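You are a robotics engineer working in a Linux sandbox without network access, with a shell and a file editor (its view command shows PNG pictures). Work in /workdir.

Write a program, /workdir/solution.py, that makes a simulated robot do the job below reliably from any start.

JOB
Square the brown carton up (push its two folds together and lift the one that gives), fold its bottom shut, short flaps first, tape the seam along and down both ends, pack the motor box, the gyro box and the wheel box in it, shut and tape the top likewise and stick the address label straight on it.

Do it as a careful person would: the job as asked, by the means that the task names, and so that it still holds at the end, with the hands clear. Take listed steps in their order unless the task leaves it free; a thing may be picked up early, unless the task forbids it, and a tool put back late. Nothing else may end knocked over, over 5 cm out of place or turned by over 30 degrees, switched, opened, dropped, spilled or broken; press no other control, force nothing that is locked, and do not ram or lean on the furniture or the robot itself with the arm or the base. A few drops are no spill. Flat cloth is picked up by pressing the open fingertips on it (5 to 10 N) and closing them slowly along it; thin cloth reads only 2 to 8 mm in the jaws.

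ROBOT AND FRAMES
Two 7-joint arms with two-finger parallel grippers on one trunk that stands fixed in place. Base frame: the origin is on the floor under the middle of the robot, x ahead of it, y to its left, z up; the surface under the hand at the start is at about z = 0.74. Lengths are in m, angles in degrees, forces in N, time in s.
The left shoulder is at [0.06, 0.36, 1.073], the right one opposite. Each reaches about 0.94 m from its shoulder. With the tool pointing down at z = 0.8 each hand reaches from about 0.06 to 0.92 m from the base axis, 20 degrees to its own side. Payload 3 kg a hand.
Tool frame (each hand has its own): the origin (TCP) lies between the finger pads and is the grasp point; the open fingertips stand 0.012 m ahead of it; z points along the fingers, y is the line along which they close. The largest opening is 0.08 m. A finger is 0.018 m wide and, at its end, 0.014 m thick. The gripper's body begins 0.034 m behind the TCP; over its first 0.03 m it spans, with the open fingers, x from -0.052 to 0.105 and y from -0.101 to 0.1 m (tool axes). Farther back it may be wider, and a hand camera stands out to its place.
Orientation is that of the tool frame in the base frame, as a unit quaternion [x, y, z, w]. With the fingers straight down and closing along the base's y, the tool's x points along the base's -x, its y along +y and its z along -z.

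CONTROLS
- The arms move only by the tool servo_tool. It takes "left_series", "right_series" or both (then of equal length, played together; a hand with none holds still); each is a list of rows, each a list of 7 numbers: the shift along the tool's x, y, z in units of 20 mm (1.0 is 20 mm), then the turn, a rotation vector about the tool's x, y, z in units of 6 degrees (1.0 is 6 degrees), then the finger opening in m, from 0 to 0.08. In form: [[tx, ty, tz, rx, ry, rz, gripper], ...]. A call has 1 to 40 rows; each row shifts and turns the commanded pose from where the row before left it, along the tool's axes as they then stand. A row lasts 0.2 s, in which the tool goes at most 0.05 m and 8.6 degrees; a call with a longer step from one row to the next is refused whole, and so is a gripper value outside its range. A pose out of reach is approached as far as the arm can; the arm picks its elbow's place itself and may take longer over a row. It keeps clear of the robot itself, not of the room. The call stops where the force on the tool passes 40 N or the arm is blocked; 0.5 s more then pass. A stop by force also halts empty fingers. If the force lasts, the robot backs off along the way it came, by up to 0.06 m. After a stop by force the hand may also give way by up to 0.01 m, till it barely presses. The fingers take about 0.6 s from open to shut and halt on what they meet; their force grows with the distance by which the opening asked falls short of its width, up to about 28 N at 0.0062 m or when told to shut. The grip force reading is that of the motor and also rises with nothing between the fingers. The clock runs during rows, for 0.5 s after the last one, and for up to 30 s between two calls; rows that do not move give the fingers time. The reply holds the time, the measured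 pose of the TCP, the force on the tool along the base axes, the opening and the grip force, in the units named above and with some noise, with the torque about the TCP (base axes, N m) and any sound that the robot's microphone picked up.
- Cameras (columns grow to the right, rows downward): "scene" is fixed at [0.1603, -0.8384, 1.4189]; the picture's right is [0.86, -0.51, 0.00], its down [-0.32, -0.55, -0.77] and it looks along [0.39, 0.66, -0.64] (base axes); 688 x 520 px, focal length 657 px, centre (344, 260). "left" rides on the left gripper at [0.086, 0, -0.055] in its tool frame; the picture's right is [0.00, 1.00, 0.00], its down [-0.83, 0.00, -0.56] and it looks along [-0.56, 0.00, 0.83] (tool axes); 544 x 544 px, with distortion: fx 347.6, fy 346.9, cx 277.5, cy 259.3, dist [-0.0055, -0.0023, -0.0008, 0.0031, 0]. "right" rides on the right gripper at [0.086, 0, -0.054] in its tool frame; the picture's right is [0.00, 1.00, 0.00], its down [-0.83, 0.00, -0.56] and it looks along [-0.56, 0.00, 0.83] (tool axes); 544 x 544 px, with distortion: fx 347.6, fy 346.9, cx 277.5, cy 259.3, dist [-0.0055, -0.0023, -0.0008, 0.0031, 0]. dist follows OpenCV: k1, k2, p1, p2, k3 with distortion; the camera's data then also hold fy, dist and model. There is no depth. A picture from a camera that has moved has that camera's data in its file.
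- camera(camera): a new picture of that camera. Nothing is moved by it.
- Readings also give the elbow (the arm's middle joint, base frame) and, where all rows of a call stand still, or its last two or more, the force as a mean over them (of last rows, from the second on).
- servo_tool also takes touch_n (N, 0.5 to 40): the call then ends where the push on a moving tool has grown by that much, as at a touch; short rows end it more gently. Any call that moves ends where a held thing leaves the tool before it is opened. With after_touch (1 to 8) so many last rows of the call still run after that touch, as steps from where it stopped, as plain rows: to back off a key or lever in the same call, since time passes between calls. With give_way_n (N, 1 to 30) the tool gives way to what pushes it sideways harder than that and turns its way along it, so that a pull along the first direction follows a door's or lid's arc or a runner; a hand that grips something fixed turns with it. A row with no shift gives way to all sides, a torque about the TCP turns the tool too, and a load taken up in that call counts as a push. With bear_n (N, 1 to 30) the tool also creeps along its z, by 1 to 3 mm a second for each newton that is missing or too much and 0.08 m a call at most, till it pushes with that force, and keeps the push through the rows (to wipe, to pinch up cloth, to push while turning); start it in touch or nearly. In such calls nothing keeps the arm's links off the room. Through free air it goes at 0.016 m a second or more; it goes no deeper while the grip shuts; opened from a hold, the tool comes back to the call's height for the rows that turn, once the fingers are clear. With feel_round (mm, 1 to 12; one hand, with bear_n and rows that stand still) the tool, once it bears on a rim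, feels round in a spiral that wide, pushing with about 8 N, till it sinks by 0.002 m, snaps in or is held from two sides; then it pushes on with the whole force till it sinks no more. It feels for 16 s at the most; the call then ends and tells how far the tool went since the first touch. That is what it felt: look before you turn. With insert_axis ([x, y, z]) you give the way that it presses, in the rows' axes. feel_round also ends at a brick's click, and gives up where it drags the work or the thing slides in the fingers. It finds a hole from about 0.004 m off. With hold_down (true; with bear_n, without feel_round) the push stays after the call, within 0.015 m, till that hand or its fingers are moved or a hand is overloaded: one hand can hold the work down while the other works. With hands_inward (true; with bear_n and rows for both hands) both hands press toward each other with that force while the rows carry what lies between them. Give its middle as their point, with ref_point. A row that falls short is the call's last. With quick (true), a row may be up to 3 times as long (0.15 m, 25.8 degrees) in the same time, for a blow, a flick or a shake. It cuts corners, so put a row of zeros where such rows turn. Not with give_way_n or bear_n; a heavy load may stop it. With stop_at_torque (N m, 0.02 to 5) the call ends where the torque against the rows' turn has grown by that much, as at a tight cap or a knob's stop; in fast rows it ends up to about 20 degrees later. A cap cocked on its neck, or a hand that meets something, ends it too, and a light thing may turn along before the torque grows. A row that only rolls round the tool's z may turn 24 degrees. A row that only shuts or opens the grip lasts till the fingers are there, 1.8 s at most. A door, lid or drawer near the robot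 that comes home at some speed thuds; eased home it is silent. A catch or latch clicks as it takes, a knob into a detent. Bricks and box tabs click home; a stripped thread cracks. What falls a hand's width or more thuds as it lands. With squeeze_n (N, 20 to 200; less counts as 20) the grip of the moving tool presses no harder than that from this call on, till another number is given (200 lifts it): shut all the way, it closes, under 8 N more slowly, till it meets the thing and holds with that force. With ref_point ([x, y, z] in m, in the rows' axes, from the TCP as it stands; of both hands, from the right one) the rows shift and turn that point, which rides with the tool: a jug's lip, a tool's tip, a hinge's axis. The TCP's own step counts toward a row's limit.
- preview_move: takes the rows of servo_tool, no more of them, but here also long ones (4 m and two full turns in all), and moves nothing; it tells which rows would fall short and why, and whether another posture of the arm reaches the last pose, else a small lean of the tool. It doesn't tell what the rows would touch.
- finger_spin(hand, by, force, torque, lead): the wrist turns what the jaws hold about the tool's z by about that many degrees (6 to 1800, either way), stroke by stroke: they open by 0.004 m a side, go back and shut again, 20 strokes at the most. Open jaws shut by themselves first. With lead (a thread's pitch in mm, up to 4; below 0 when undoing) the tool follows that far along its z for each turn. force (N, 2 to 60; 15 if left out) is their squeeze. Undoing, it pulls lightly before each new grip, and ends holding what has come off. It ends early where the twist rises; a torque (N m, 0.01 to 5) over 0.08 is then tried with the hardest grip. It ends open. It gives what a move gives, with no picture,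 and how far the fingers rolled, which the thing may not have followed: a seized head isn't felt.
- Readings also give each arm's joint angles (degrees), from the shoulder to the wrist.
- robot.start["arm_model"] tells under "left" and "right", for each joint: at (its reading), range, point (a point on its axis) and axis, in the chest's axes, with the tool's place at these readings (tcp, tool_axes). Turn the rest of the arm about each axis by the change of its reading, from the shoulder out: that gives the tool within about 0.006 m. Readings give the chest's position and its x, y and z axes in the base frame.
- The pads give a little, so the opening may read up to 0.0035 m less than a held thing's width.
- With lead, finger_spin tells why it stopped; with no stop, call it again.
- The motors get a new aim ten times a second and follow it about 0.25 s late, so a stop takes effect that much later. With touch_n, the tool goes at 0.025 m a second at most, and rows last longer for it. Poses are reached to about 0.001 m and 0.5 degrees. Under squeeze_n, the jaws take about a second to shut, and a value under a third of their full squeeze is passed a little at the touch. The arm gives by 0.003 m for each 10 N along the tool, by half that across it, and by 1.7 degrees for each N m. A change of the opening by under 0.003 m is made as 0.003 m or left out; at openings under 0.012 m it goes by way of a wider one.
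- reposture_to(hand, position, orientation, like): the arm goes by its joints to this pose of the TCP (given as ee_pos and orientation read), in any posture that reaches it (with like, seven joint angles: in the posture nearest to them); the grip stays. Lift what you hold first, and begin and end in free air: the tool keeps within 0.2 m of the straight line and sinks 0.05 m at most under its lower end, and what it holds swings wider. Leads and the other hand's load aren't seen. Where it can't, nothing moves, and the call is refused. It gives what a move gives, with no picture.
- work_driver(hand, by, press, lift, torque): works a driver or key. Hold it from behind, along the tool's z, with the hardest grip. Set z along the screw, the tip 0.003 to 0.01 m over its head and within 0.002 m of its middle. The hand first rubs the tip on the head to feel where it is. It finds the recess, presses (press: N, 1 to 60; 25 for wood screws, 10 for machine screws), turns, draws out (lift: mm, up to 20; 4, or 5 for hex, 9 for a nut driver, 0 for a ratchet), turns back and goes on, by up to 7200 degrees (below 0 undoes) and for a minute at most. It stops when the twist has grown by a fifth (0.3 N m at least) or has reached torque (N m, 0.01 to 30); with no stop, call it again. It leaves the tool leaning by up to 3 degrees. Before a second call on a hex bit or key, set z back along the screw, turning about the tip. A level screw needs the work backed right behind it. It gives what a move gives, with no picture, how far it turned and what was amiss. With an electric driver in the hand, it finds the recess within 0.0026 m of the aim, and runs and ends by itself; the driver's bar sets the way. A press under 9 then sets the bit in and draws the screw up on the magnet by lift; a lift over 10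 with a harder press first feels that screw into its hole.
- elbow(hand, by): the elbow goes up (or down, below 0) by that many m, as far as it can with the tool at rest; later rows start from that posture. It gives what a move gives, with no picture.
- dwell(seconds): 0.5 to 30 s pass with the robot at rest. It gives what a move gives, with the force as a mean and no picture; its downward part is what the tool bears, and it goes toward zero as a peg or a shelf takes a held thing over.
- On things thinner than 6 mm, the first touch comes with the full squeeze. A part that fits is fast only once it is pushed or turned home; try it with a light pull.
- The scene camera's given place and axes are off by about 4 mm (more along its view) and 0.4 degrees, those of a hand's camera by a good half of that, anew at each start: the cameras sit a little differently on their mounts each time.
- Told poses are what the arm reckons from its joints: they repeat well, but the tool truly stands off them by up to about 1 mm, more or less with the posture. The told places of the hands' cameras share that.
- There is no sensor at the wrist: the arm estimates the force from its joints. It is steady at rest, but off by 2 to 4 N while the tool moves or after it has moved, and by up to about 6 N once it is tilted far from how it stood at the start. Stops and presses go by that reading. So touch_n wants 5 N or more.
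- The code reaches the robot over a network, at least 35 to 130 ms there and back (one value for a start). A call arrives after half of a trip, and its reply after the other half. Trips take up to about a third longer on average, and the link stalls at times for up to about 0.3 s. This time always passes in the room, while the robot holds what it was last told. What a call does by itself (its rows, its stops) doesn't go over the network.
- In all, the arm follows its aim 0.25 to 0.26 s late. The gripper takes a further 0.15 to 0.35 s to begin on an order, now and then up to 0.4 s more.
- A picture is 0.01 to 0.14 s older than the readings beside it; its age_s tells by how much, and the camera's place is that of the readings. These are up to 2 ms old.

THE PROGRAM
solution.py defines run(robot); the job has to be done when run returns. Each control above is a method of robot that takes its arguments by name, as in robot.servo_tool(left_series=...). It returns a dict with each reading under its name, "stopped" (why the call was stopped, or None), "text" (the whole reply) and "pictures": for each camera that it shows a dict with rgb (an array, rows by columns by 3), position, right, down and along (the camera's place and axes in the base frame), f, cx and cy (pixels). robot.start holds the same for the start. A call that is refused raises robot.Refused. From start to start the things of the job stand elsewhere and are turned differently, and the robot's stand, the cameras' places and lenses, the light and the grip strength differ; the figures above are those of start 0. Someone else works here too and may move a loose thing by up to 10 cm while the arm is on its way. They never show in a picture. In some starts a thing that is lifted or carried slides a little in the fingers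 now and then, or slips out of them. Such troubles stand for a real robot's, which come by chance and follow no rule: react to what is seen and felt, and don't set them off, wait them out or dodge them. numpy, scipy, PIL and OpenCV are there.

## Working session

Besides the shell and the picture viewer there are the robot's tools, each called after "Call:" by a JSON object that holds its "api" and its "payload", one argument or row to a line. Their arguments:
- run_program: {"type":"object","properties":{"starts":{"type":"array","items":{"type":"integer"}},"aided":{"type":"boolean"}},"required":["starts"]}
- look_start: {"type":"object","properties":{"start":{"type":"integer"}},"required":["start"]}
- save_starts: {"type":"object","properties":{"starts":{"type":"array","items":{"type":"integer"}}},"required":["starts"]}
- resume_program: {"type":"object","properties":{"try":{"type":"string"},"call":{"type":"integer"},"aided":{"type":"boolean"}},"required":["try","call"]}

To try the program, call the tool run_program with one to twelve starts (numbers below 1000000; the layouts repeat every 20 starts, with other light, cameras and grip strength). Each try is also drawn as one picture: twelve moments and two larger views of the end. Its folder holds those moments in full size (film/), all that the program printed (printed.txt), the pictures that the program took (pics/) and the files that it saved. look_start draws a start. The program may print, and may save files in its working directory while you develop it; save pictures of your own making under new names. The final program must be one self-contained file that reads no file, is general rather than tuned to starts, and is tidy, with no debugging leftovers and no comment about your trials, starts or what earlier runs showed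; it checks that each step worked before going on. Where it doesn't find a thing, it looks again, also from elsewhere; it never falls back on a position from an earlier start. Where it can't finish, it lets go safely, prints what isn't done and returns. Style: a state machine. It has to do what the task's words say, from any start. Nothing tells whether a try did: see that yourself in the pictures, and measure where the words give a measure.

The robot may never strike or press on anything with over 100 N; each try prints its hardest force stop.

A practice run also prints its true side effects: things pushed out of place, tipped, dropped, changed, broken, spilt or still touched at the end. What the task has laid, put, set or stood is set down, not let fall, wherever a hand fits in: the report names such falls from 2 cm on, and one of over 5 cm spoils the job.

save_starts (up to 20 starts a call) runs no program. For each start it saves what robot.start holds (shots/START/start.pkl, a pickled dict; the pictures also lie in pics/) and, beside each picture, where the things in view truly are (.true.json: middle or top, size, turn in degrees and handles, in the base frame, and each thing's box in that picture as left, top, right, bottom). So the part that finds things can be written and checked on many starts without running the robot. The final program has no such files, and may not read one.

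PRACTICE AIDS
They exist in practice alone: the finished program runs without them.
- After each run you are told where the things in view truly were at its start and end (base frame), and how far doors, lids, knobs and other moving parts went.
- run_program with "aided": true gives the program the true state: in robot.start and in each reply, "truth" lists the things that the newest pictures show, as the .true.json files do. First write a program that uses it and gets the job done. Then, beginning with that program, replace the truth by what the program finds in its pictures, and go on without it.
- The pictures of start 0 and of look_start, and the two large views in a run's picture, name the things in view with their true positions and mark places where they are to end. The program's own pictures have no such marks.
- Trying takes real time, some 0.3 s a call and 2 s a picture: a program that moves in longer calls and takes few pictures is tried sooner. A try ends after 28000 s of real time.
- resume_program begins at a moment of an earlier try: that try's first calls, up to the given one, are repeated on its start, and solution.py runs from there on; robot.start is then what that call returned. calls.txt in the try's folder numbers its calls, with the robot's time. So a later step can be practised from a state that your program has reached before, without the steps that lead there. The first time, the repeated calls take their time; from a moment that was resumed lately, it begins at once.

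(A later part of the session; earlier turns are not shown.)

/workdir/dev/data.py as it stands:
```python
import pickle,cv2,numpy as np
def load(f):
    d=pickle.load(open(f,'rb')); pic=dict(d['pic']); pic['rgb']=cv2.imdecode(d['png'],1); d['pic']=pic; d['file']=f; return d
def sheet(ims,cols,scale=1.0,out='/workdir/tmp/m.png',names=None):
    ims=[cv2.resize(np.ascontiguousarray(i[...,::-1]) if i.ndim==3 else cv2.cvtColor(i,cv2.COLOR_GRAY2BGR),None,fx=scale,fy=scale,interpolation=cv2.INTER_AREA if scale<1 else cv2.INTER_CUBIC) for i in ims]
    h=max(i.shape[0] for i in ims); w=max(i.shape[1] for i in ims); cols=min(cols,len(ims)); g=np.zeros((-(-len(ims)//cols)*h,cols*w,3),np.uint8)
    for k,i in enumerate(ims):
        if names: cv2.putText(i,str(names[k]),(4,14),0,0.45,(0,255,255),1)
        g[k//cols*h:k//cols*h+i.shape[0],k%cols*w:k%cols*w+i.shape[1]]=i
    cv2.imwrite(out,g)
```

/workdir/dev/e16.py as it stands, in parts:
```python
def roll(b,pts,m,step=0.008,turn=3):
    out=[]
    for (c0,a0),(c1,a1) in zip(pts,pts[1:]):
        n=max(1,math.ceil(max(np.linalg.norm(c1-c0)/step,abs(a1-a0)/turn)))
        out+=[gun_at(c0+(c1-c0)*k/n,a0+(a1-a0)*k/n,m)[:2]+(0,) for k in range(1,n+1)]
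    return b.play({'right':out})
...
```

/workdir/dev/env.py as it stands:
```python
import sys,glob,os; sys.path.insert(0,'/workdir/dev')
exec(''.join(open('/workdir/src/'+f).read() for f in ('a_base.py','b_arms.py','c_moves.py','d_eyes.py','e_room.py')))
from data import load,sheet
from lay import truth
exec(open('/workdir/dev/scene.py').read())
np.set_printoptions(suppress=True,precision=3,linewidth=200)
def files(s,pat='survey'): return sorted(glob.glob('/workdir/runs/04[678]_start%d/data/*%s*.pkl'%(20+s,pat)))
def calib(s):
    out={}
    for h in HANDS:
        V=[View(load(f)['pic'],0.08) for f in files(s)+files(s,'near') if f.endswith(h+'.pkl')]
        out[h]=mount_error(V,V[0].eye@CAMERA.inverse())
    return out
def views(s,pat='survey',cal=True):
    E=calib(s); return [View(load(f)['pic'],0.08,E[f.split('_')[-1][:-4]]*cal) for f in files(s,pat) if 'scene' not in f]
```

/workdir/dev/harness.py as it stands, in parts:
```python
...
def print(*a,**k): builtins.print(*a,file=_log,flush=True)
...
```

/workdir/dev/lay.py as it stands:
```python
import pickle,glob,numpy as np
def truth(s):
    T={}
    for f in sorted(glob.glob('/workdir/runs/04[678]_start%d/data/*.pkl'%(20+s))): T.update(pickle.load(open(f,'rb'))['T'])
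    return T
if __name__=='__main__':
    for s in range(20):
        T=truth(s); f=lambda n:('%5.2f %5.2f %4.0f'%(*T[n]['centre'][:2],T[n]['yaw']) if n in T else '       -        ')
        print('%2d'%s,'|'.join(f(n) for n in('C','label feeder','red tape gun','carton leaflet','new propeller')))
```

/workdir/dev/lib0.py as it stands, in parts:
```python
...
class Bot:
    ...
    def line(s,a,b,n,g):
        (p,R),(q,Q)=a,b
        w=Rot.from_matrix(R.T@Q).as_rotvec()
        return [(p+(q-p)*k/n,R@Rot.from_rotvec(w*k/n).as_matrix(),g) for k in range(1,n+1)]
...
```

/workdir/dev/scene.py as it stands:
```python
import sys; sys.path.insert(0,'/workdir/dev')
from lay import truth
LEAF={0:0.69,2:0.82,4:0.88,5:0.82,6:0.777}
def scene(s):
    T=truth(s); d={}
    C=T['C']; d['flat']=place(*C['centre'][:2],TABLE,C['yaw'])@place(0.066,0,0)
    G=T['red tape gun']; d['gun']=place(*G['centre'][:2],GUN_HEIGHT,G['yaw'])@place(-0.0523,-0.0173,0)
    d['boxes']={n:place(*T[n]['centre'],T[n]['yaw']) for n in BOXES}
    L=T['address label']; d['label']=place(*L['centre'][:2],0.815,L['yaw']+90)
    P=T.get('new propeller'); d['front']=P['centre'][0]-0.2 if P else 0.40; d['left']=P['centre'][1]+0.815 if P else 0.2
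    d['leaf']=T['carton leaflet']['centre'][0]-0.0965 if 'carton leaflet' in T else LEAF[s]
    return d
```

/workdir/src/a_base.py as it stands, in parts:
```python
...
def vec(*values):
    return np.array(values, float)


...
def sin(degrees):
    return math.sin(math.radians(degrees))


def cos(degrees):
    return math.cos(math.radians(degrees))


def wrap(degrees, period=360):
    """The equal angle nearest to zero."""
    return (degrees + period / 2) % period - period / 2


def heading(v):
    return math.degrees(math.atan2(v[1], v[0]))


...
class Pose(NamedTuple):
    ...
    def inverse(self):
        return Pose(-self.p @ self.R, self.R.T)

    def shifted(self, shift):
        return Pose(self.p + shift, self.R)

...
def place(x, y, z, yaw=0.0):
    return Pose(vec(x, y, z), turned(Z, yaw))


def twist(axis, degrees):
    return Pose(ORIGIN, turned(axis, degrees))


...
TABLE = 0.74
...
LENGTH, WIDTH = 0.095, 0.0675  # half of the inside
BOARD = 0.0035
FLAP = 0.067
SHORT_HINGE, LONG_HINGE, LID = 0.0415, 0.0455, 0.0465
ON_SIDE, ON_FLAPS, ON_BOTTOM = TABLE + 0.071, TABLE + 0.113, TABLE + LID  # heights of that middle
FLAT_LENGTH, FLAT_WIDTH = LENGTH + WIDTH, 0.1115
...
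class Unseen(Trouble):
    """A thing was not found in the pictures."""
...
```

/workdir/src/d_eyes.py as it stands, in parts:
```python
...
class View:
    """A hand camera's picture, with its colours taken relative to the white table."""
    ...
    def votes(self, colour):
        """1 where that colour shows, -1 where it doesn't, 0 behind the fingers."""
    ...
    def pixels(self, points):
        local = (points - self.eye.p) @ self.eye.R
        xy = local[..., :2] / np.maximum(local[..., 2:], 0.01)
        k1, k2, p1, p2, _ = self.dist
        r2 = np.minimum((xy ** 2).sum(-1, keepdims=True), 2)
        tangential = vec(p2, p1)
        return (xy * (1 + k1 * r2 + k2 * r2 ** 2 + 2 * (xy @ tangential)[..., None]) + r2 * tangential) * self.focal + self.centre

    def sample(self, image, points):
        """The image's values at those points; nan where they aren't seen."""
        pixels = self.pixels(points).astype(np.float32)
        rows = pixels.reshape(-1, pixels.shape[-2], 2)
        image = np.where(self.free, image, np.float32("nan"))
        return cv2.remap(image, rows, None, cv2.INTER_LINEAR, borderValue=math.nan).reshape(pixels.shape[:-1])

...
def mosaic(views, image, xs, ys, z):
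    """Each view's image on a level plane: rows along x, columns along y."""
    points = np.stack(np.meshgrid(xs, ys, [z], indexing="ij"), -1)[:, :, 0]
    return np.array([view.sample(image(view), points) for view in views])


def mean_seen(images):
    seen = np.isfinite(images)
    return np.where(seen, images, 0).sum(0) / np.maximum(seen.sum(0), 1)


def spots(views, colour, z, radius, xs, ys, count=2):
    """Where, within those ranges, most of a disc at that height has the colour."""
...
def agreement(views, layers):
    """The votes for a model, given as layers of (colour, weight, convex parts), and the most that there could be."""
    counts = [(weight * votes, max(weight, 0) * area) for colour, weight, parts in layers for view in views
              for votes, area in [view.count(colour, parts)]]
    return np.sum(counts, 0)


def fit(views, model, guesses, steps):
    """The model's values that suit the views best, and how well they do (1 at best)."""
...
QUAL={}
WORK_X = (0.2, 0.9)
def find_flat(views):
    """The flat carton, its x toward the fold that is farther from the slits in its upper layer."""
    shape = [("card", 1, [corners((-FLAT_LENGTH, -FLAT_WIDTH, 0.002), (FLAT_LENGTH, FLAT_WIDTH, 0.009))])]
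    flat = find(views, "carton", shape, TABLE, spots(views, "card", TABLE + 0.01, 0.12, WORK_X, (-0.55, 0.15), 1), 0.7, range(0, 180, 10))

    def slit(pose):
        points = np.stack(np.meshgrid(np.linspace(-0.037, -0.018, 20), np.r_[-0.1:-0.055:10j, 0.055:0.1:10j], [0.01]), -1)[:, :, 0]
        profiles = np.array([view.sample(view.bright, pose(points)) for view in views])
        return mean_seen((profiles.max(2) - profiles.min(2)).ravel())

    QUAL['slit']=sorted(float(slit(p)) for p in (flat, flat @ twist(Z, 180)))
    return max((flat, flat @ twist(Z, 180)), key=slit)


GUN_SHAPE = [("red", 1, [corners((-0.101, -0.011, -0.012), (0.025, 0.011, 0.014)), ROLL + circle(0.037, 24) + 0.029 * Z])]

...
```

View /workdir/tmp/m.png

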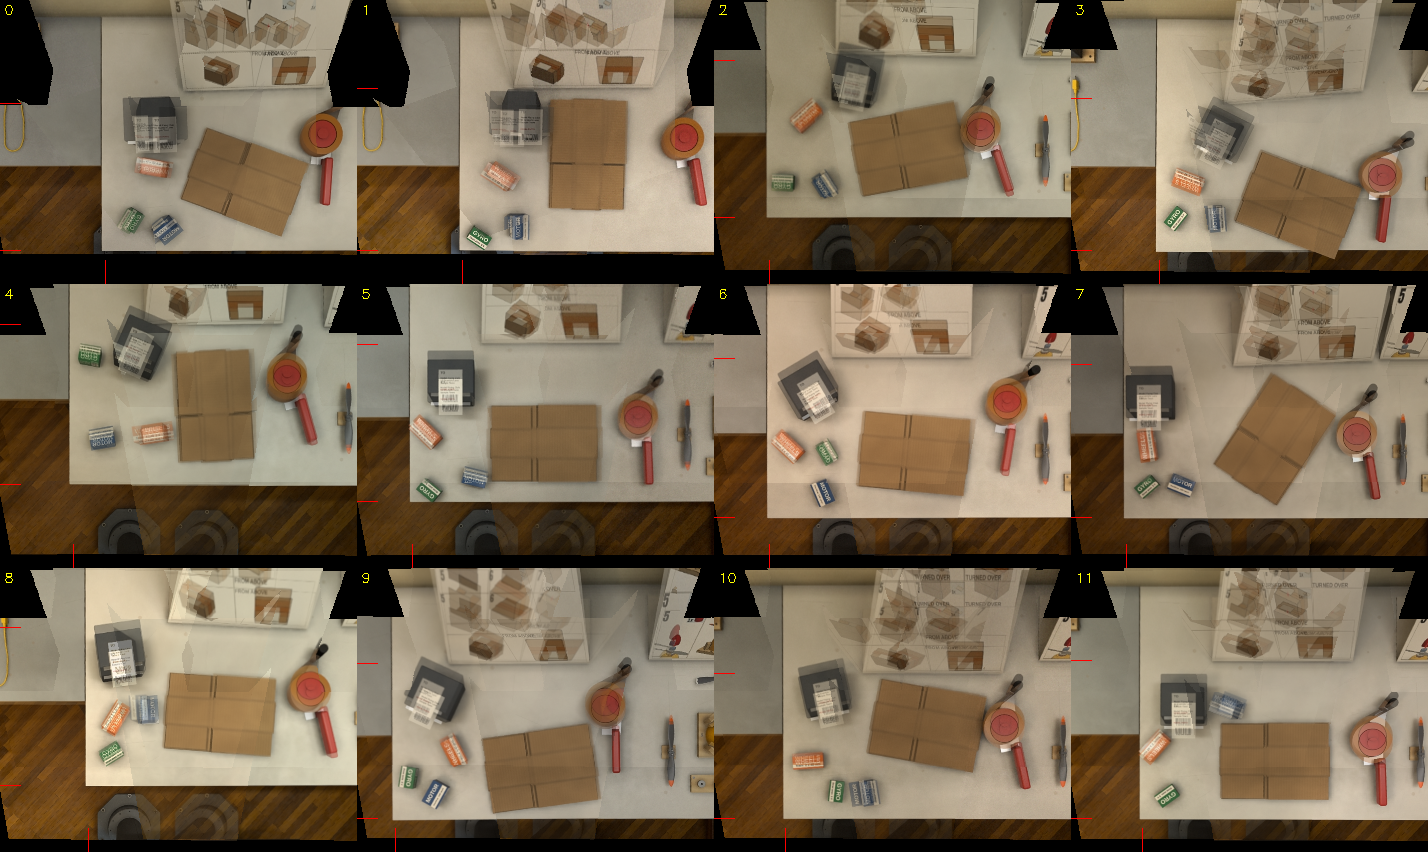

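```bash
cd /workdir; python3 - <<'E'
s=open('src/d_eyes.py').read()
s=s.replace('''    return max((flat, flat @ twist(Z, 180)), key=slit)
''','''    return max((flat, flat @ twist(Z, 180)), key=slit) @ place(-0.003, 0, 0)
''')
s=s.replace('''GUN_SHAPE =''','''def find_table(views):
    """The x of the table's front edge and the y of its left edge."""
    def edge(values, profile):
        rise = cv2.filter2D(profile, -1, np.sign(np.arange(-3.0, 4))[:, None], borderType=cv2.BORDER_REPLICATE)
        if rise.max() < 1:
            raise Unseen("table's edge")
        return values[rise.argmax()]

    image = lambda xs, ys: mean_seen(mosaic(views, lambda view: view.bright + 2, xs, ys, TABLE))
    xs, ys = np.arange(0.2, 0.55, 0.003), np.arange(0.38, 0, -0.003)
    front = edge(xs, np.percentile(image(xs, np.arange(-0.45, 0.1, 0.01)), 70, axis=1))
    return front, edge(ys, np.percentile(image(front + np.arange(0.01, 0.15, 0.005), ys), 70, axis=0))


def find_leaflet(views):
    """The dark line at the foot of the leaflet that stands behind the work; the x axis points across it."""
    xs, ys = np.arange(0.58, 1.0, 0.002), np.arange(-0.32, 0.06, 0.01)
    lines = []
    for yaw in np.arange(-14, 14.1, 0.7):
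        frame = place(0, -0.13, TABLE, yaw)
        points = frame(np.stack(np.meshgrid(xs, ys + 0.13, [0], indexing="ij"), -1)[:, :, 0])
        bright = mean_seen(np.array([view.sample(view.bright + 2, points) for view in views])) - 2
        beside = np.minimum(np.roll(bright, 4, 0), np.roll(bright, -3, 0))
        lines.append((frame, np.clip((beside - bright) * (beside > -0.45), 0, 0.15).mean(1)))
    strength = np.array([line for _, line in lines])
    QUAL['leaf']=strength.max(0)
    strong = np.flatnonzero(strength.max(0) > max(0.06, 0.6 * strength.max()))
    if not strong.size:
        raise Unseen("leaflet")
    row, column = np.unravel_index(strength[:, :strong[0] + 5].argmax(), strength[:, :strong[0] + 5].shape)
    return lines[row][0] @ place(xs[column], 0, 0)


GUN_SHAPE =''',1)
open('src/d_eyes.py','w').write(s)
E
cat > tmp/m2.py <<'E'
exec(open('/workdir/dev/env.py').read())
import time
for s in range(20):
    V=views(s); d=scene(s); t=time.time(); T=truth(s).get('carton leaflet')
    f,l=find_table(V)
    try: L=find_leaflet(V)
    except Unseen: print(s,'unseen',QUAL['leaf'].max()); continue
    q=QUAL['leaf']; i=q.argmax(); xs=np.arange(0.58,1,0.002); j=np.argmin(abs(xs-L.p[0]))
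    print(s,'%.3f %.3f | %.3f %.3f | leaf %.3f %.1f (%.3f %s) q %.3f before %.3f max %.3f  %.1fs'%(f,d['front'],l,d['left'],L.p[0],L.yaw,d['leaf'],T and (T['yaw'],T['centre'][1]),q[j-2:j+3].max(),q[:j-5].max(),q.max(),time.time()-t))
E
OMP_NUM_THREADS=1 python3 tmp/m2.py
```

```text
0 0.248 0.249 | 0.116 0.105 | leaf 0.726 0.7 (0.690 None) q 0.072 before 0.033 max 0.072  0.1s
1 0.239 0.249 | 0.113 0.105 | leaf 0.734 -0.0 (0.735 (-90.0, -0.253)) q 0.081 before 0.026 max 0.081  0.1s
2 0.350 0.349 | 0.263 0.255 | leaf 0.833 -2.1 (0.820 None) q 0.086 before 0.023 max 0.086  0.2s
3 0.248 0.249 | 0.167 0.155 | leaf 0.999 -2.1 (0.706 (-85.0, -0.236)) q 0.061 before 0.033 max 0.061  0.2sTraceback (most recent call last):
  File "/workdir/tmp/m2.py", line 9, in <module>
    print(s,'%.3f %.3f | %.3f %.3f | leaf %.3f %.1f (%.3f %s) q %.3f before %.3f max %.3f  %.1fs'%(f,d['front'],l,d['left'],L.p[0],L.yaw,d['leaf'],T and (T['yaw'],T['centre'][1]),q[j-2:j+3].max(),q[:j-5].max(),q.max(),time.time()-t))
                                                                                                                                                                                   ~~~~~~~~~~~~~~^^
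    return umr_maximum(a, axis, None, out, keepdims, initial, where)
ValueError: zero-size array to reduction operation maximum which has no identity
```

```bash
cd /workdir; cat > tmp/m3.py <<'E'
exec(open('/workdir/dev/env.py').read())
ims=[]
for s in (3,4,8,9,13,16):
    V=views(s); d=scene(s)
    xs,ys=d['leaf']+np.arange(0.08,-0.06,-0.001),np.arange(0.15,-0.5,-0.001)
    ims.append(np.stack([mean_seen(mosaic(V,lambda v:v.rgb[...,c],xs,ys,TABLE)) for c in range(3)],-1).astype(np.uint8).copy())
    ims.append(np.stack([mean_seen(mosaic(V[3:],lambda v:v.rgb[...,c],xs,ys,TABLE)) for c in range(3)],-1).astype(np.uint8).copy())
sheet(ims,2,1.0)
E
python3 tmp/m3.py
```

```text
(no output)
```

View /workdir/tmp/m.png

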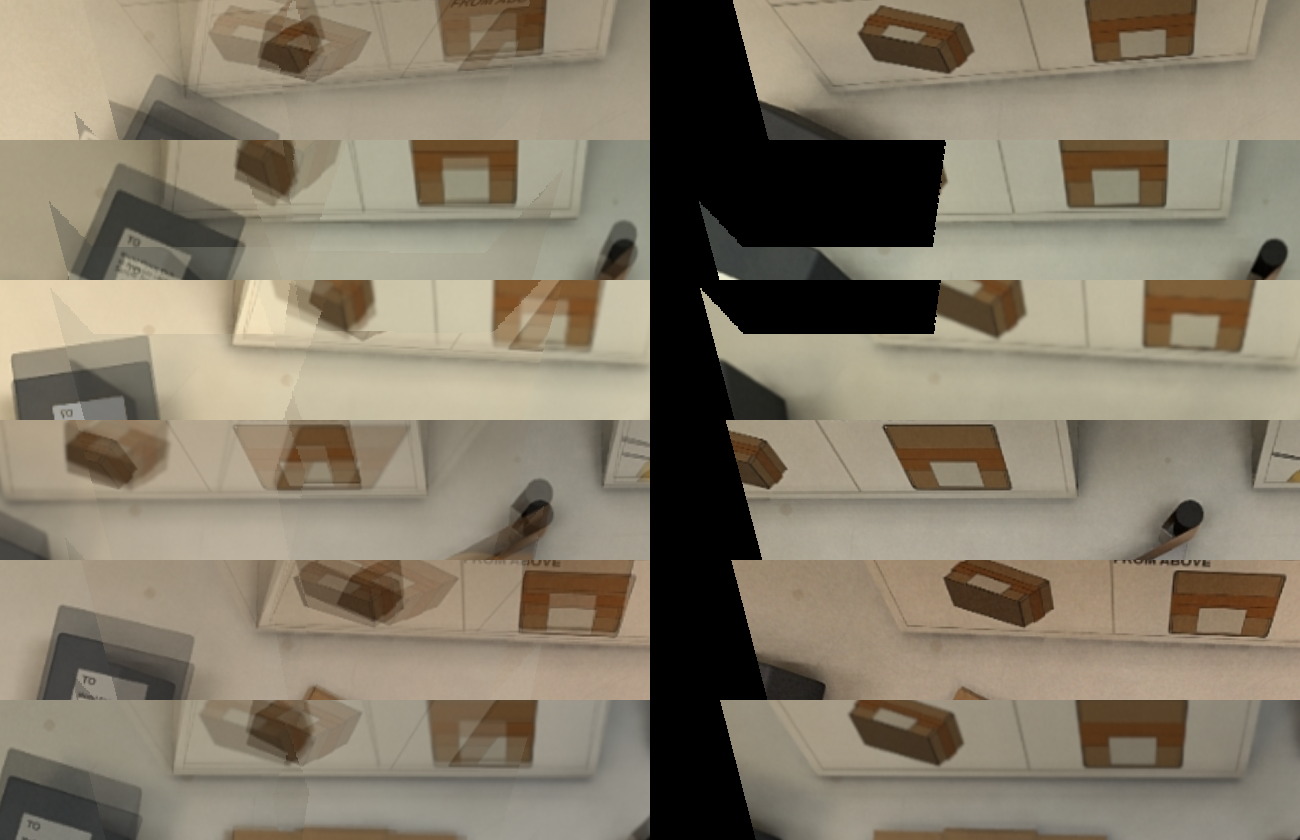

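```bash
cd /workdir; python3 - <<'E'
s=open('src/d_eyes.py').read()
a=s.index('def find_leaflet'); b=s.index('GUN_SHAPE =')
s=s[:a]+'''def find_leaflet(views, front):
    """The line of shadow at the foot of the leaflet that stands behind the work; its x runs across that line."""
    xs, ys = np.arange(0.36, 0.6, 0.002), np.arange(-0.12, 0.12, 0.008)
    points = np.stack(np.meshgrid(xs, ys, [0], indexing="ij"), -1)[:, :, 0]
    frames, strength = [place(front, -0.2, TABLE, yaw) for yaw in np.arange(-14, 14.1, 0.7)], []
    for frame in frames:
        bright = np.array([view.sample(view.bright, frame(points)) for view in views])
        beside = np.minimum(np.roll(bright, 9, 1), np.roll(bright, -3, 1))
        strength.append(np.median(mean_seen(np.clip(beside - bright, 0, 0.2) * (beside > -0.5)), 1))
    strength = np.array(strength)[:, 9:-3]
    QUAL['leaf']=strength.max(0)
    strong = np.flatnonzero(strength.max(0) > max(0.03, 0.6 * strength.max()))
    if not strong.size:
        raise Unseen("leaflet")
    nearest = strength[:, :strong[0] + 6]
    row, column = np.unravel_index(nearest.argmax(), nearest.shape)
    return frames[row] @ place(xs[9 + column], 0, 0)


'''+s[b:]
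open('src/d_eyes.py','w').write(s)
E
cat > tmp/m2.py <<'E'
exec(open('/workdir/dev/env.py').read())
import time
for s in range(20):
    V=views(s); d=scene(s); t=time.time(); T=truth(s).get('carton leaflet')
    f,l=find_table(V)
    try: L=find_leaflet(V,f)
    except Unseen: print(s,'unseen',QUAL['leaf'].max()); continue
    q=QUAL['leaf']; j=int(round((np.linalg.norm(L.p[:2]-[f,-0.2])-0.36)/0.002))-9
    print(s,'%.3f %.3f | %.3f %.3f | leaf %.3f %.1f (%.3f %s) q %.3f before %.3f max %.3f  %.1fs'%(f,d['front'],l,d['left'],L.p[0],L.yaw,d['leaf'],T and (T['yaw'],T['centre'][1]),q[j],q[:j-8].max(initial=0),q.max(),time.time()-t))
E
OMP_NUM_THREADS=1 python3 tmp/m2.py
```

```text
0 0.248 0.249 | 0.116 0.105 | leaf 0.728 0.7 (0.690 None) q 0.200 before 0.000 max 0.200  0.1s
1 0.239 0.249 | 0.113 0.105 | leaf 0.735 -0.0 (0.735 (-90.0, -0.253)) q 0.195 before 0.002 max 0.195  0.1s
2 0.350 0.349 | 0.263 0.255 | leaf 0.832 -0.7 (0.820 None) q 0.171 before 0.001 max 0.171  0.1s
3 0.248 0.249 | 0.167 0.155 | leaf 0.702 5.6 (0.706 (-85.0, -0.236)) q 0.073 before 0.001 max 0.073  0.1s
4 0.398 0.400 | 0.212 0.200 | leaf 0.878 -0.0 (0.880 None) q 0.187 before 0.004 max 0.187  0.1s
5 0.347 0.349 | 0.263 0.255 | leaf 0.821 0.7 (0.820 None) q 0.173 before 0.004 max 0.173  0.1s
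6 0.299 0.299 | 0.263 0.255 | leaf 0.779 -0.7 (0.777 None) q 0.180 before 0.002 max 0.180  0.1s
7 0.299 0.299 | 0.263 0.255 | leaf 0.757 2.1 (0.759 (-88.0, -0.268)) q 0.162 before 0.002 max 0.162  0.1s
8 0.347 0.349 | 0.164 0.155 | leaf 0.828 -2.8 (0.823 (-93.0, -0.295)) q 0.131 before 0.001 max 0.131  0.1s
9 0.248 0.249 | 0.317 0.305 | leaf 0.714 1.4 (0.713 (-90.0, -0.067)) q 0.120 before 0.001 max 0.120  0.1s
10 0.248 0.249 | 0.215 0.205 | leaf 0.684 -0.7 (0.682 (-90.0, -0.232)) q 0.103 before 0.009 max 0.103  0.1s
11 0.245 0.249 | 0.215 0.205 | leaf 0.719 0.7 (0.721 (-90.0, -0.21)) q 0.179 before 0.001 max 0.179  0.1s
12 0.299 0.299 | 0.215 0.205 | leaf 0.781 -0.7 (0.778 (-91.0, -0.257)) q 0.174 before 0.002 max 0.174  0.1s
13 0.248 0.249 | 0.164 0.155 | leaf 0.709 -2.8 (0.707 (-92.0, -0.317)) q 0.164 before 0.001 max 0.164  0.1s
14 0.248 0.249 | 0.314 0.305 | leaf 0.693 3.5 (0.694 (-86.0, -0.147)) q 0.132 before 0.001 max 0.132  0.1s
15 0.209 0.249 | 0.266 0.255 | leaf 0.673 9.1 (0.690 (-81.0, -0.2)) q 0.125 before 0.000 max 0.125  0.1s
16 0.299 0.299 | 0.263 0.255 | leaf 0.753 -0.0 (0.750 (-90.0, -0.231)) q 0.190 before 0.006 max 0.190  0.1s
17 0.347 0.349 | 0.167 0.155 | leaf 0.819 -2.1 (0.811 (-92.0, -0.29)) q 0.096 before 0.001 max 0.096  0.1s
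18 0.299 0.299 | 0.164 0.155 | leaf 0.789 -0.0 (0.786 (-90.0, -0.26)) q 0.184 before 0.002 max 0.184  0.1s
19 0.296 0.299 | 0.266 0.255 | leaf 0.773 6.3 (0.769 (-85.0, -0.115)) q 0.119 before 0.004 max 0.119  0.1s
```

```bash
cd /workdir; python3 - <<'E'
s=open('src/d_eyes.py').read()
s=s.replace("lambda view: view.bright + 2, xs, ys, TABLE))","lambda view: np.maximum(view.bright + 0.9, 0), xs, ys, TABLE))")
open('src/d_eyes.py','w').write(s)
E
OMP_NUM_THREADS=1 python3 tmp/m2.py | cut -c1-32 | tr '\n' ';'; echo; for d in runs/02[5-9]* runs/03* runs/04[0-5]*; do echo $d $(ls $d/data 2>/dev/null | grep -v right | sed 's/_left.pkl//' | tr '\n' ' '); done; grep -h truth runs/025_start6/log.txt runs/027_start6/log.txt | cut -c1-200
```

```text
0 0.248 0.249 | 0.116 0.105 | le;1 0.248 0.249 | 0.113 0.105 | le;2 0.350 0.349 | 0.263 0.255 | le;3 0.248 0.249 | 0.167 0.155 | le;4 0.398 0.400 | 0.212 0.200 | le;5 0.347 0.349 | 0.263 0.255 | le;6 0.299 0.299 | 0.263 0.255 | le;7 0.299 0.299 | 0.263 0.255 | le;8 0.347 0.349 | 0.164 0.155 | le;9 0.248 0.249 | 0.317 0.305 | le;10 0.248 0.249 | 0.215 0.205 | l;11 0.248 0.249 | 0.215 0.205 | l;12 0.299 0.299 | 0.215 0.205 | l;13 0.248 0.249 | 0.164 0.155 | l;14 0.248 0.249 | 0.314 0.305 | l;15 0.212 0.249 | 0.266 0.255 | l;16 0.299 0.299 | 0.263 0.255 | l;17 0.350 0.349 | 0.164 0.155 | l;18 0.299 0.299 | 0.164 0.155 | l;19 0.299 0.299 | 0.266 0.255 | l;
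runs/025_start6 003_survey 022_stand_up 034_turn_to_bench 045_fold_short_flaps 066_fold_long_flaps
runs/026_start6 045_fold_short_flaps 062_fold_short_flaps 087_fold_short_flaps_scene.pkl 090_fold_short_flaps
runs/027_start6 045_fold_short_flaps 072_fold_long_flaps
runs/028_start6 092_take_gun
runs/029_start6 126_put_gun_back
runs/030_start6 146_put_gun_back
runs/031_start6
runs/032_start6 092_take_gun
runs/033_start6 146_put_gun_back 153_put_gun_back
runs/034_start6 148_put_gun_back 155_put_gun_back
runs/035_start6 125_turn_over 148_turn_over
runs/036_start6 159_splay 164_pack 179_pack 194_pack
runs/037_start6 194_pack 202_pack 217_fold_top_shorts
runs/038_start6 217_fold_top_shorts
runs/039_start6 217_fold_top_shorts
runs/040_start6 217_fold_top_shorts 236_fold_top_longs 279_take_gun
runs/041_start6 316_take_label 319_take_label
runs/042_start6
runs/043_start6 313_take_label 315_take_label 317_take_label 319_take_label
runs/044_start6
runs/045_start6
   truth  lw=2 | C [0.498, -0.112, 0.742] yaw -95.0 tilt 0
   truth  lw=2 | C [0.498, -0.112, 0.742] yaw -95.0 tilt 0
   truth  lw=88.7 | C [0.495, -0.148, 0.742] yaw -95.0 tilt 0
   truth  lw=89.9 | C [0.45, -0.17, 0.853] yaw -90.0 tilt 90
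   truth  lw=86.6 | C [0.51, -0.102, 0.853] yaw -166.0 tilt 90
   truth  lbf=72.2 lw=87.9 rbf=76.9 | C [0.51, -0.101, 0.853] yaw -165.0 tilt 90
   truth  lw=86.6 | C [0.51, -0.102, 0.853] yaw -166.0 tilt 90
   truth  lbf=83.8 lw=88.5 rbf=97.7 | C [0.511, -0.1, 0.853] yaw -164.0 tilt 90
```

```bash
cd /workdir; python3 - <<'E'
s=open('src/d_eyes.py').read()
s=s.replace("lambda view: np.maximum(view.bright + 0.9, 0), xs, ys, TABLE))","lambda view: (view.votes(\"white\") + 1) / 2, xs, ys, TABLE))")
s=s.replace("np.arange(-0.45, 0.1, 0.01)), 70, axis=1)","np.arange(-0.45, 0.1, 0.01)), 80, axis=1)")
s+='''

FLAPS = {"far": X, "near": -X, "left": Y, "right": -Y}  # each with the way that its wall faces


def carton_shape(depth, shear, flaps):
    """The four walls, down to that depth, and their flaps, folded in by those angles."""
    parts = []
    for outward, angle in zip(FLAPS.values(), flaps):
        half = vec(LENGTH + BOARD, WIDTH + BOARD, 0)
        hinge = outward * half + Z * (SHORT_HINGE if outward[0] else LONG_HINGE)
        side = np.cross(Z, outward) * half
        tip = hinge + FLAP * (Z * cos(angle) - outward * sin(angle))
        foot = outward * half - Z * depth
        parts += [np.array([end + sign * width * side for end in (hinge, other) for sign in (-1, 1)])
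                  for other, width in ((foot, 1), (tip, 0.96))]
    return [part + np.outer(part[:, 1], X) * sin(shear) for part in parts]


def find_tube(views, guess):
    """The squared carton lying on its side, and by how much its end walls lean."""
    def model(x, y, yaw, shear):
        frame = place(x, y, ON_SIDE, yaw) @ twist(X, 90)
        return [("card", 1, [frame(part) for part in carton_shape(FLAT_WIDTH, shear, [0] * 4)])]

    starts = [guess.p, *spots(views, "card", ON_SIDE, 0.1, WORK_X, (-0.5, 0.15), 1)]
    (x, y, yaw, shear), quality = fit(views, model, [(*start[:2], guess.yaw + by, 0) for start in starts for by in range(-30, 31, 10)], (0.01, 0.01, 5, 8))
    QUAL['tube'] = quality
    if quality < 0.5:
        raise Unseen("carton")
    return place(x, y, ON_SIDE, yaw), shear


def find_carton(views, guess, flaps):
    """The upright carton and its flaps' angles. Beyond about 35 degrees an angle shows only that it is that large."""
    z = guess.p[2]
    def model(x, y, yaw, shear, *angles):
        return [("card", 1, [place(x, y, z, yaw)(part) for part in carton_shape(z - TABLE, shear, np.clip(angles, -100, 90))])]

    starts = [guess.p, *spots(views, "card", z, 0.08, WORK_X, (-0.5, 0.15), 1)]
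    angles = list(flaps.values())
    values = [(*start[:2], guess.yaw + by) for start in starts for by in range(-30, 31, 10)]
    values, _ = fit(views, lambda *pose: model(*pose, 0, *angles), values, (0.01, 0.01, 5))
    for i in range(4):
        trials = [angles[:i] + [angle] + angles[i + 1:] for angle in (angles[i], *range(-70, 60, 10))]
        angles = max(trials, key=lambda trial: agreement(views, model(*values, 0, *trial))[0])
    values, quality = fit(views, model, [(*values, 0, *angles)], (0.004, 0.004, 2, 3, 8, 8, 8, 8))
    QUAL['carton'] = quality; QUAL['shear']=values[3]
    if quality < 0.5:
        raise Unseen("carton")
    return place(*values[:2], z, values[2]), dict(zip(FLAPS, np.clip(values[4:], -100, 90)))
'''
open('src/d_eyes.py','w').write(s)
E
cat > dev/ctruth.py <<'E'
def middle(T):
    for a,b in(('C','C back wall'),('C left wall','C right wall')):
        if a in T and b in T: return (vec(*T[a]['centre'])+vec(*T[b]['centre']))/2
def true_tube(T): return place(*middle(T)[:2],ON_SIDE,T['C']['yaw']),90-T['C left wall']['now']
def true_carton(T,guess):
    c=middle(T)
    yaw=T['C']['yaw'] if 'C' in T else heading(vec(*T['C left wall']['centre'])-vec(*T['C right wall']['centre']))
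    P=place(*c[:2],guess.p[2],guess.yaw+wrap(yaw-guess.yaw,180)); flaps=dict(far=0,near=0,left=0,right=0)
    for n,t in T.items():
        if n.endswith('flap'):
            q=P.inverse()(t['centre'])
            if ('bottom' in n)==(guess.p[2]>0.82): flaps[('left' if q[1]>0 else 'right') if n.split()[1] in('front','back') else ('far' if q[0]>0 else 'near')]=t['now']
    return P,flaps
def perr(P,T,period=360):
    d=T.inverse()(P.p)*1e3; return '%5.1f %5.1f %5.1f'%(d[0],d[1],wrap(P.yaw-T.yaw,period))
E
cat >> dev/env.py <<'E'
exec(open('/workdir/dev/ctruth.py').read())
def overlay(v,parts):
    im=v.rgb.astype(np.uint8).copy()
    for p in parts: cv2.polylines(im,[cv2.convexHull(v.pixels(p).astype(np.int32))],True,(0,255,0),1)
    return im
E
cat > tmp/c1.py <<'E'
exec(open('/workdir/dev/env.py').read())
import time
def pair(r,n):
    D=[load(glob.glob('/workdir/runs/%s_start6/data/%03d_*'%(r,k))[0]) for k in (n,n+1)]; T={}
    for d in D: T.update(d['T'])
    return [View(d['pic'],0.08) for d in D],T
ims=[]
V,T=pair('025',22); P,sh=true_tube(T); t=time.time(); Q,s2=find_tube(V,P.shifted(vec(0.02,0.02,0))); print('tube',perr(Q,P),sh,s2,QUAL['tube'],time.time()-t)
ims+=[overlay(v,[(Q@twist(X,90))(p) for p in carton_shape(FLAT_WIDTH,s2,[0]*4)]) for v in V]
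for r,n,z,yaw in(('025',34,ON_FLAPS,90),('027',45,ON_FLAPS,14),('027',72,ON_FLAPS,14),('032',92,ON_FLAPS,14),('035',125,ON_FLAPS,14),('035',148,ON_BOTTOM,14),('036',159,ON_BOTTOM,14),('040',217,ON_BOTTOM,14),('040',236,ON_BOTTOM,14),('040',279,ON_BOTTOM,14)):
    V,T=pair(r,n); P,fl=true_carton(T,place(0.5,-0.17,z,yaw)); t=time.time()
    Q,f2=find_carton(V,P@place(0.02,0.02,0,8),dict.fromkeys(FLAPS,0))
    print(r,n,perr(Q,P),list(fl.values()),np.round(list(f2.values())),'q %.2f sh %.1f (%s) %.1fs'%(QUAL['carton'],QUAL['shear'],T['C left wall']['now'],time.time()-t))
    ims+=[overlay(v,[Q(p) for p in carton_shape(z-TABLE,QUAL['shear'],f2.values())]) for v in V]
sheet(ims,6,0.48)
E
OMP_NUM_THREADS=1 python3 tmp/c1.py; OMP_NUM_THREADS=1 python3 tmp/m2.py | cut -c1-28 | tr '\n' ';'
```

```text
tube   0.2  -2.7   0.1 1.2999999999999972 1.4568359619500333 0.9544241975355598 0.24573826789855957
025 34   0.5   1.1   0.0 [-0.0, -0.0, 0.1, 0.0] [ 1. -1.  0.  2.] q 0.94 sh 0.5 (89.9) 0.7s
027 45  -1.2   0.6  -0.3 [-0.0, -0.0, 0.1, -0.2] [1. 0. 2. 1.] q 0.95 sh 2.6 (86.6) 0.7s
027 72  -0.4   0.1  -0.7 [83.8, 97.7, 0.1, -0.2] [55. 50.  1.  2.] q 0.95 sh 0.5 (88.5) 0.7s
032 92  -1.2   0.4   0.0 [88.0, 97.6, 51.4, 51.5] [54. 81. 44. 53.] q 0.93 sh 2.3 (88.3) 0.6s
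035 125  -2.2   1.0  -0.3 [91.8, 97.6, 90.4, 90.5] [54. 87. 45. 55.] q 0.92 sh 2.5 (88.2) 0.7s
035 148  -2.7   0.6  -0.7 [0.0, -0.0, 0.5, 1.2] [-1. 55.  2.  4.] q 0.96 sh -1.1 (88.2) 0.7s
036 159  -1.8   0.9  -0.2 [0.0, -0.0, -46.8, -47.1] [ -1.  58.  -5. -49.] q 0.95 sh -1.8 (88.2) 0.7s
040 217  -1.6   0.2  -0.5 [0.0, -0.0, -46.8, -47.1] [  1.   3. -48. -48.] q 0.90 sh -1.2 (88.2) 0.7s
040 236  -0.9   1.9   1.9 [58.4, 54.2, -46.8, -46.9] [ 90.  90. -45. -47.] q 0.86 sh 0.6 (88.2) 0.7s
040 279  -0.6   0.1  -0.4 [87.9, 87.8, 48.1, 50.3] [52. 83. 51. 55.] q 0.93 sh -2.3 (88.3) 0.6s
0 0.248 0.249 | 0.119 0.105 ;1 0.245 0.249 | 0.116 0.105 ;2 0.350 0.349 | 0.263 0.255 ;3 0.248 0.249 | 0.167 0.155 ;4 0.398 0.400 | 0.212 0.200 ;5 0.347 0.349 | 0.263 0.255 ;6 0.299 0.299 | 0.263 0.255 ;7 0.299 0.299 | 0.263 0.255 ;8 0.347 0.349 | 0.164 0.155 ;9 0.248 0.249 | 0.317 0.305 ;10 0.248 0.249 | 0.215 0.205;11 0.245 0.249 | 0.215 0.205;12 0.299 0.299 | 0.215 0.205;13 0.245 0.249 | 0.164 0.155;14 0.248 0.249 | 0.314 0.305;15 0.245 0.249 | 0.266 0.255;16 0.299 0.299 | 0.263 0.255;17 0.347 0.349 | 0.167 0.155;18 0.299 0.299 | 0.164 0.155;19 0.296 0.299 | 0.266 0.255;
```

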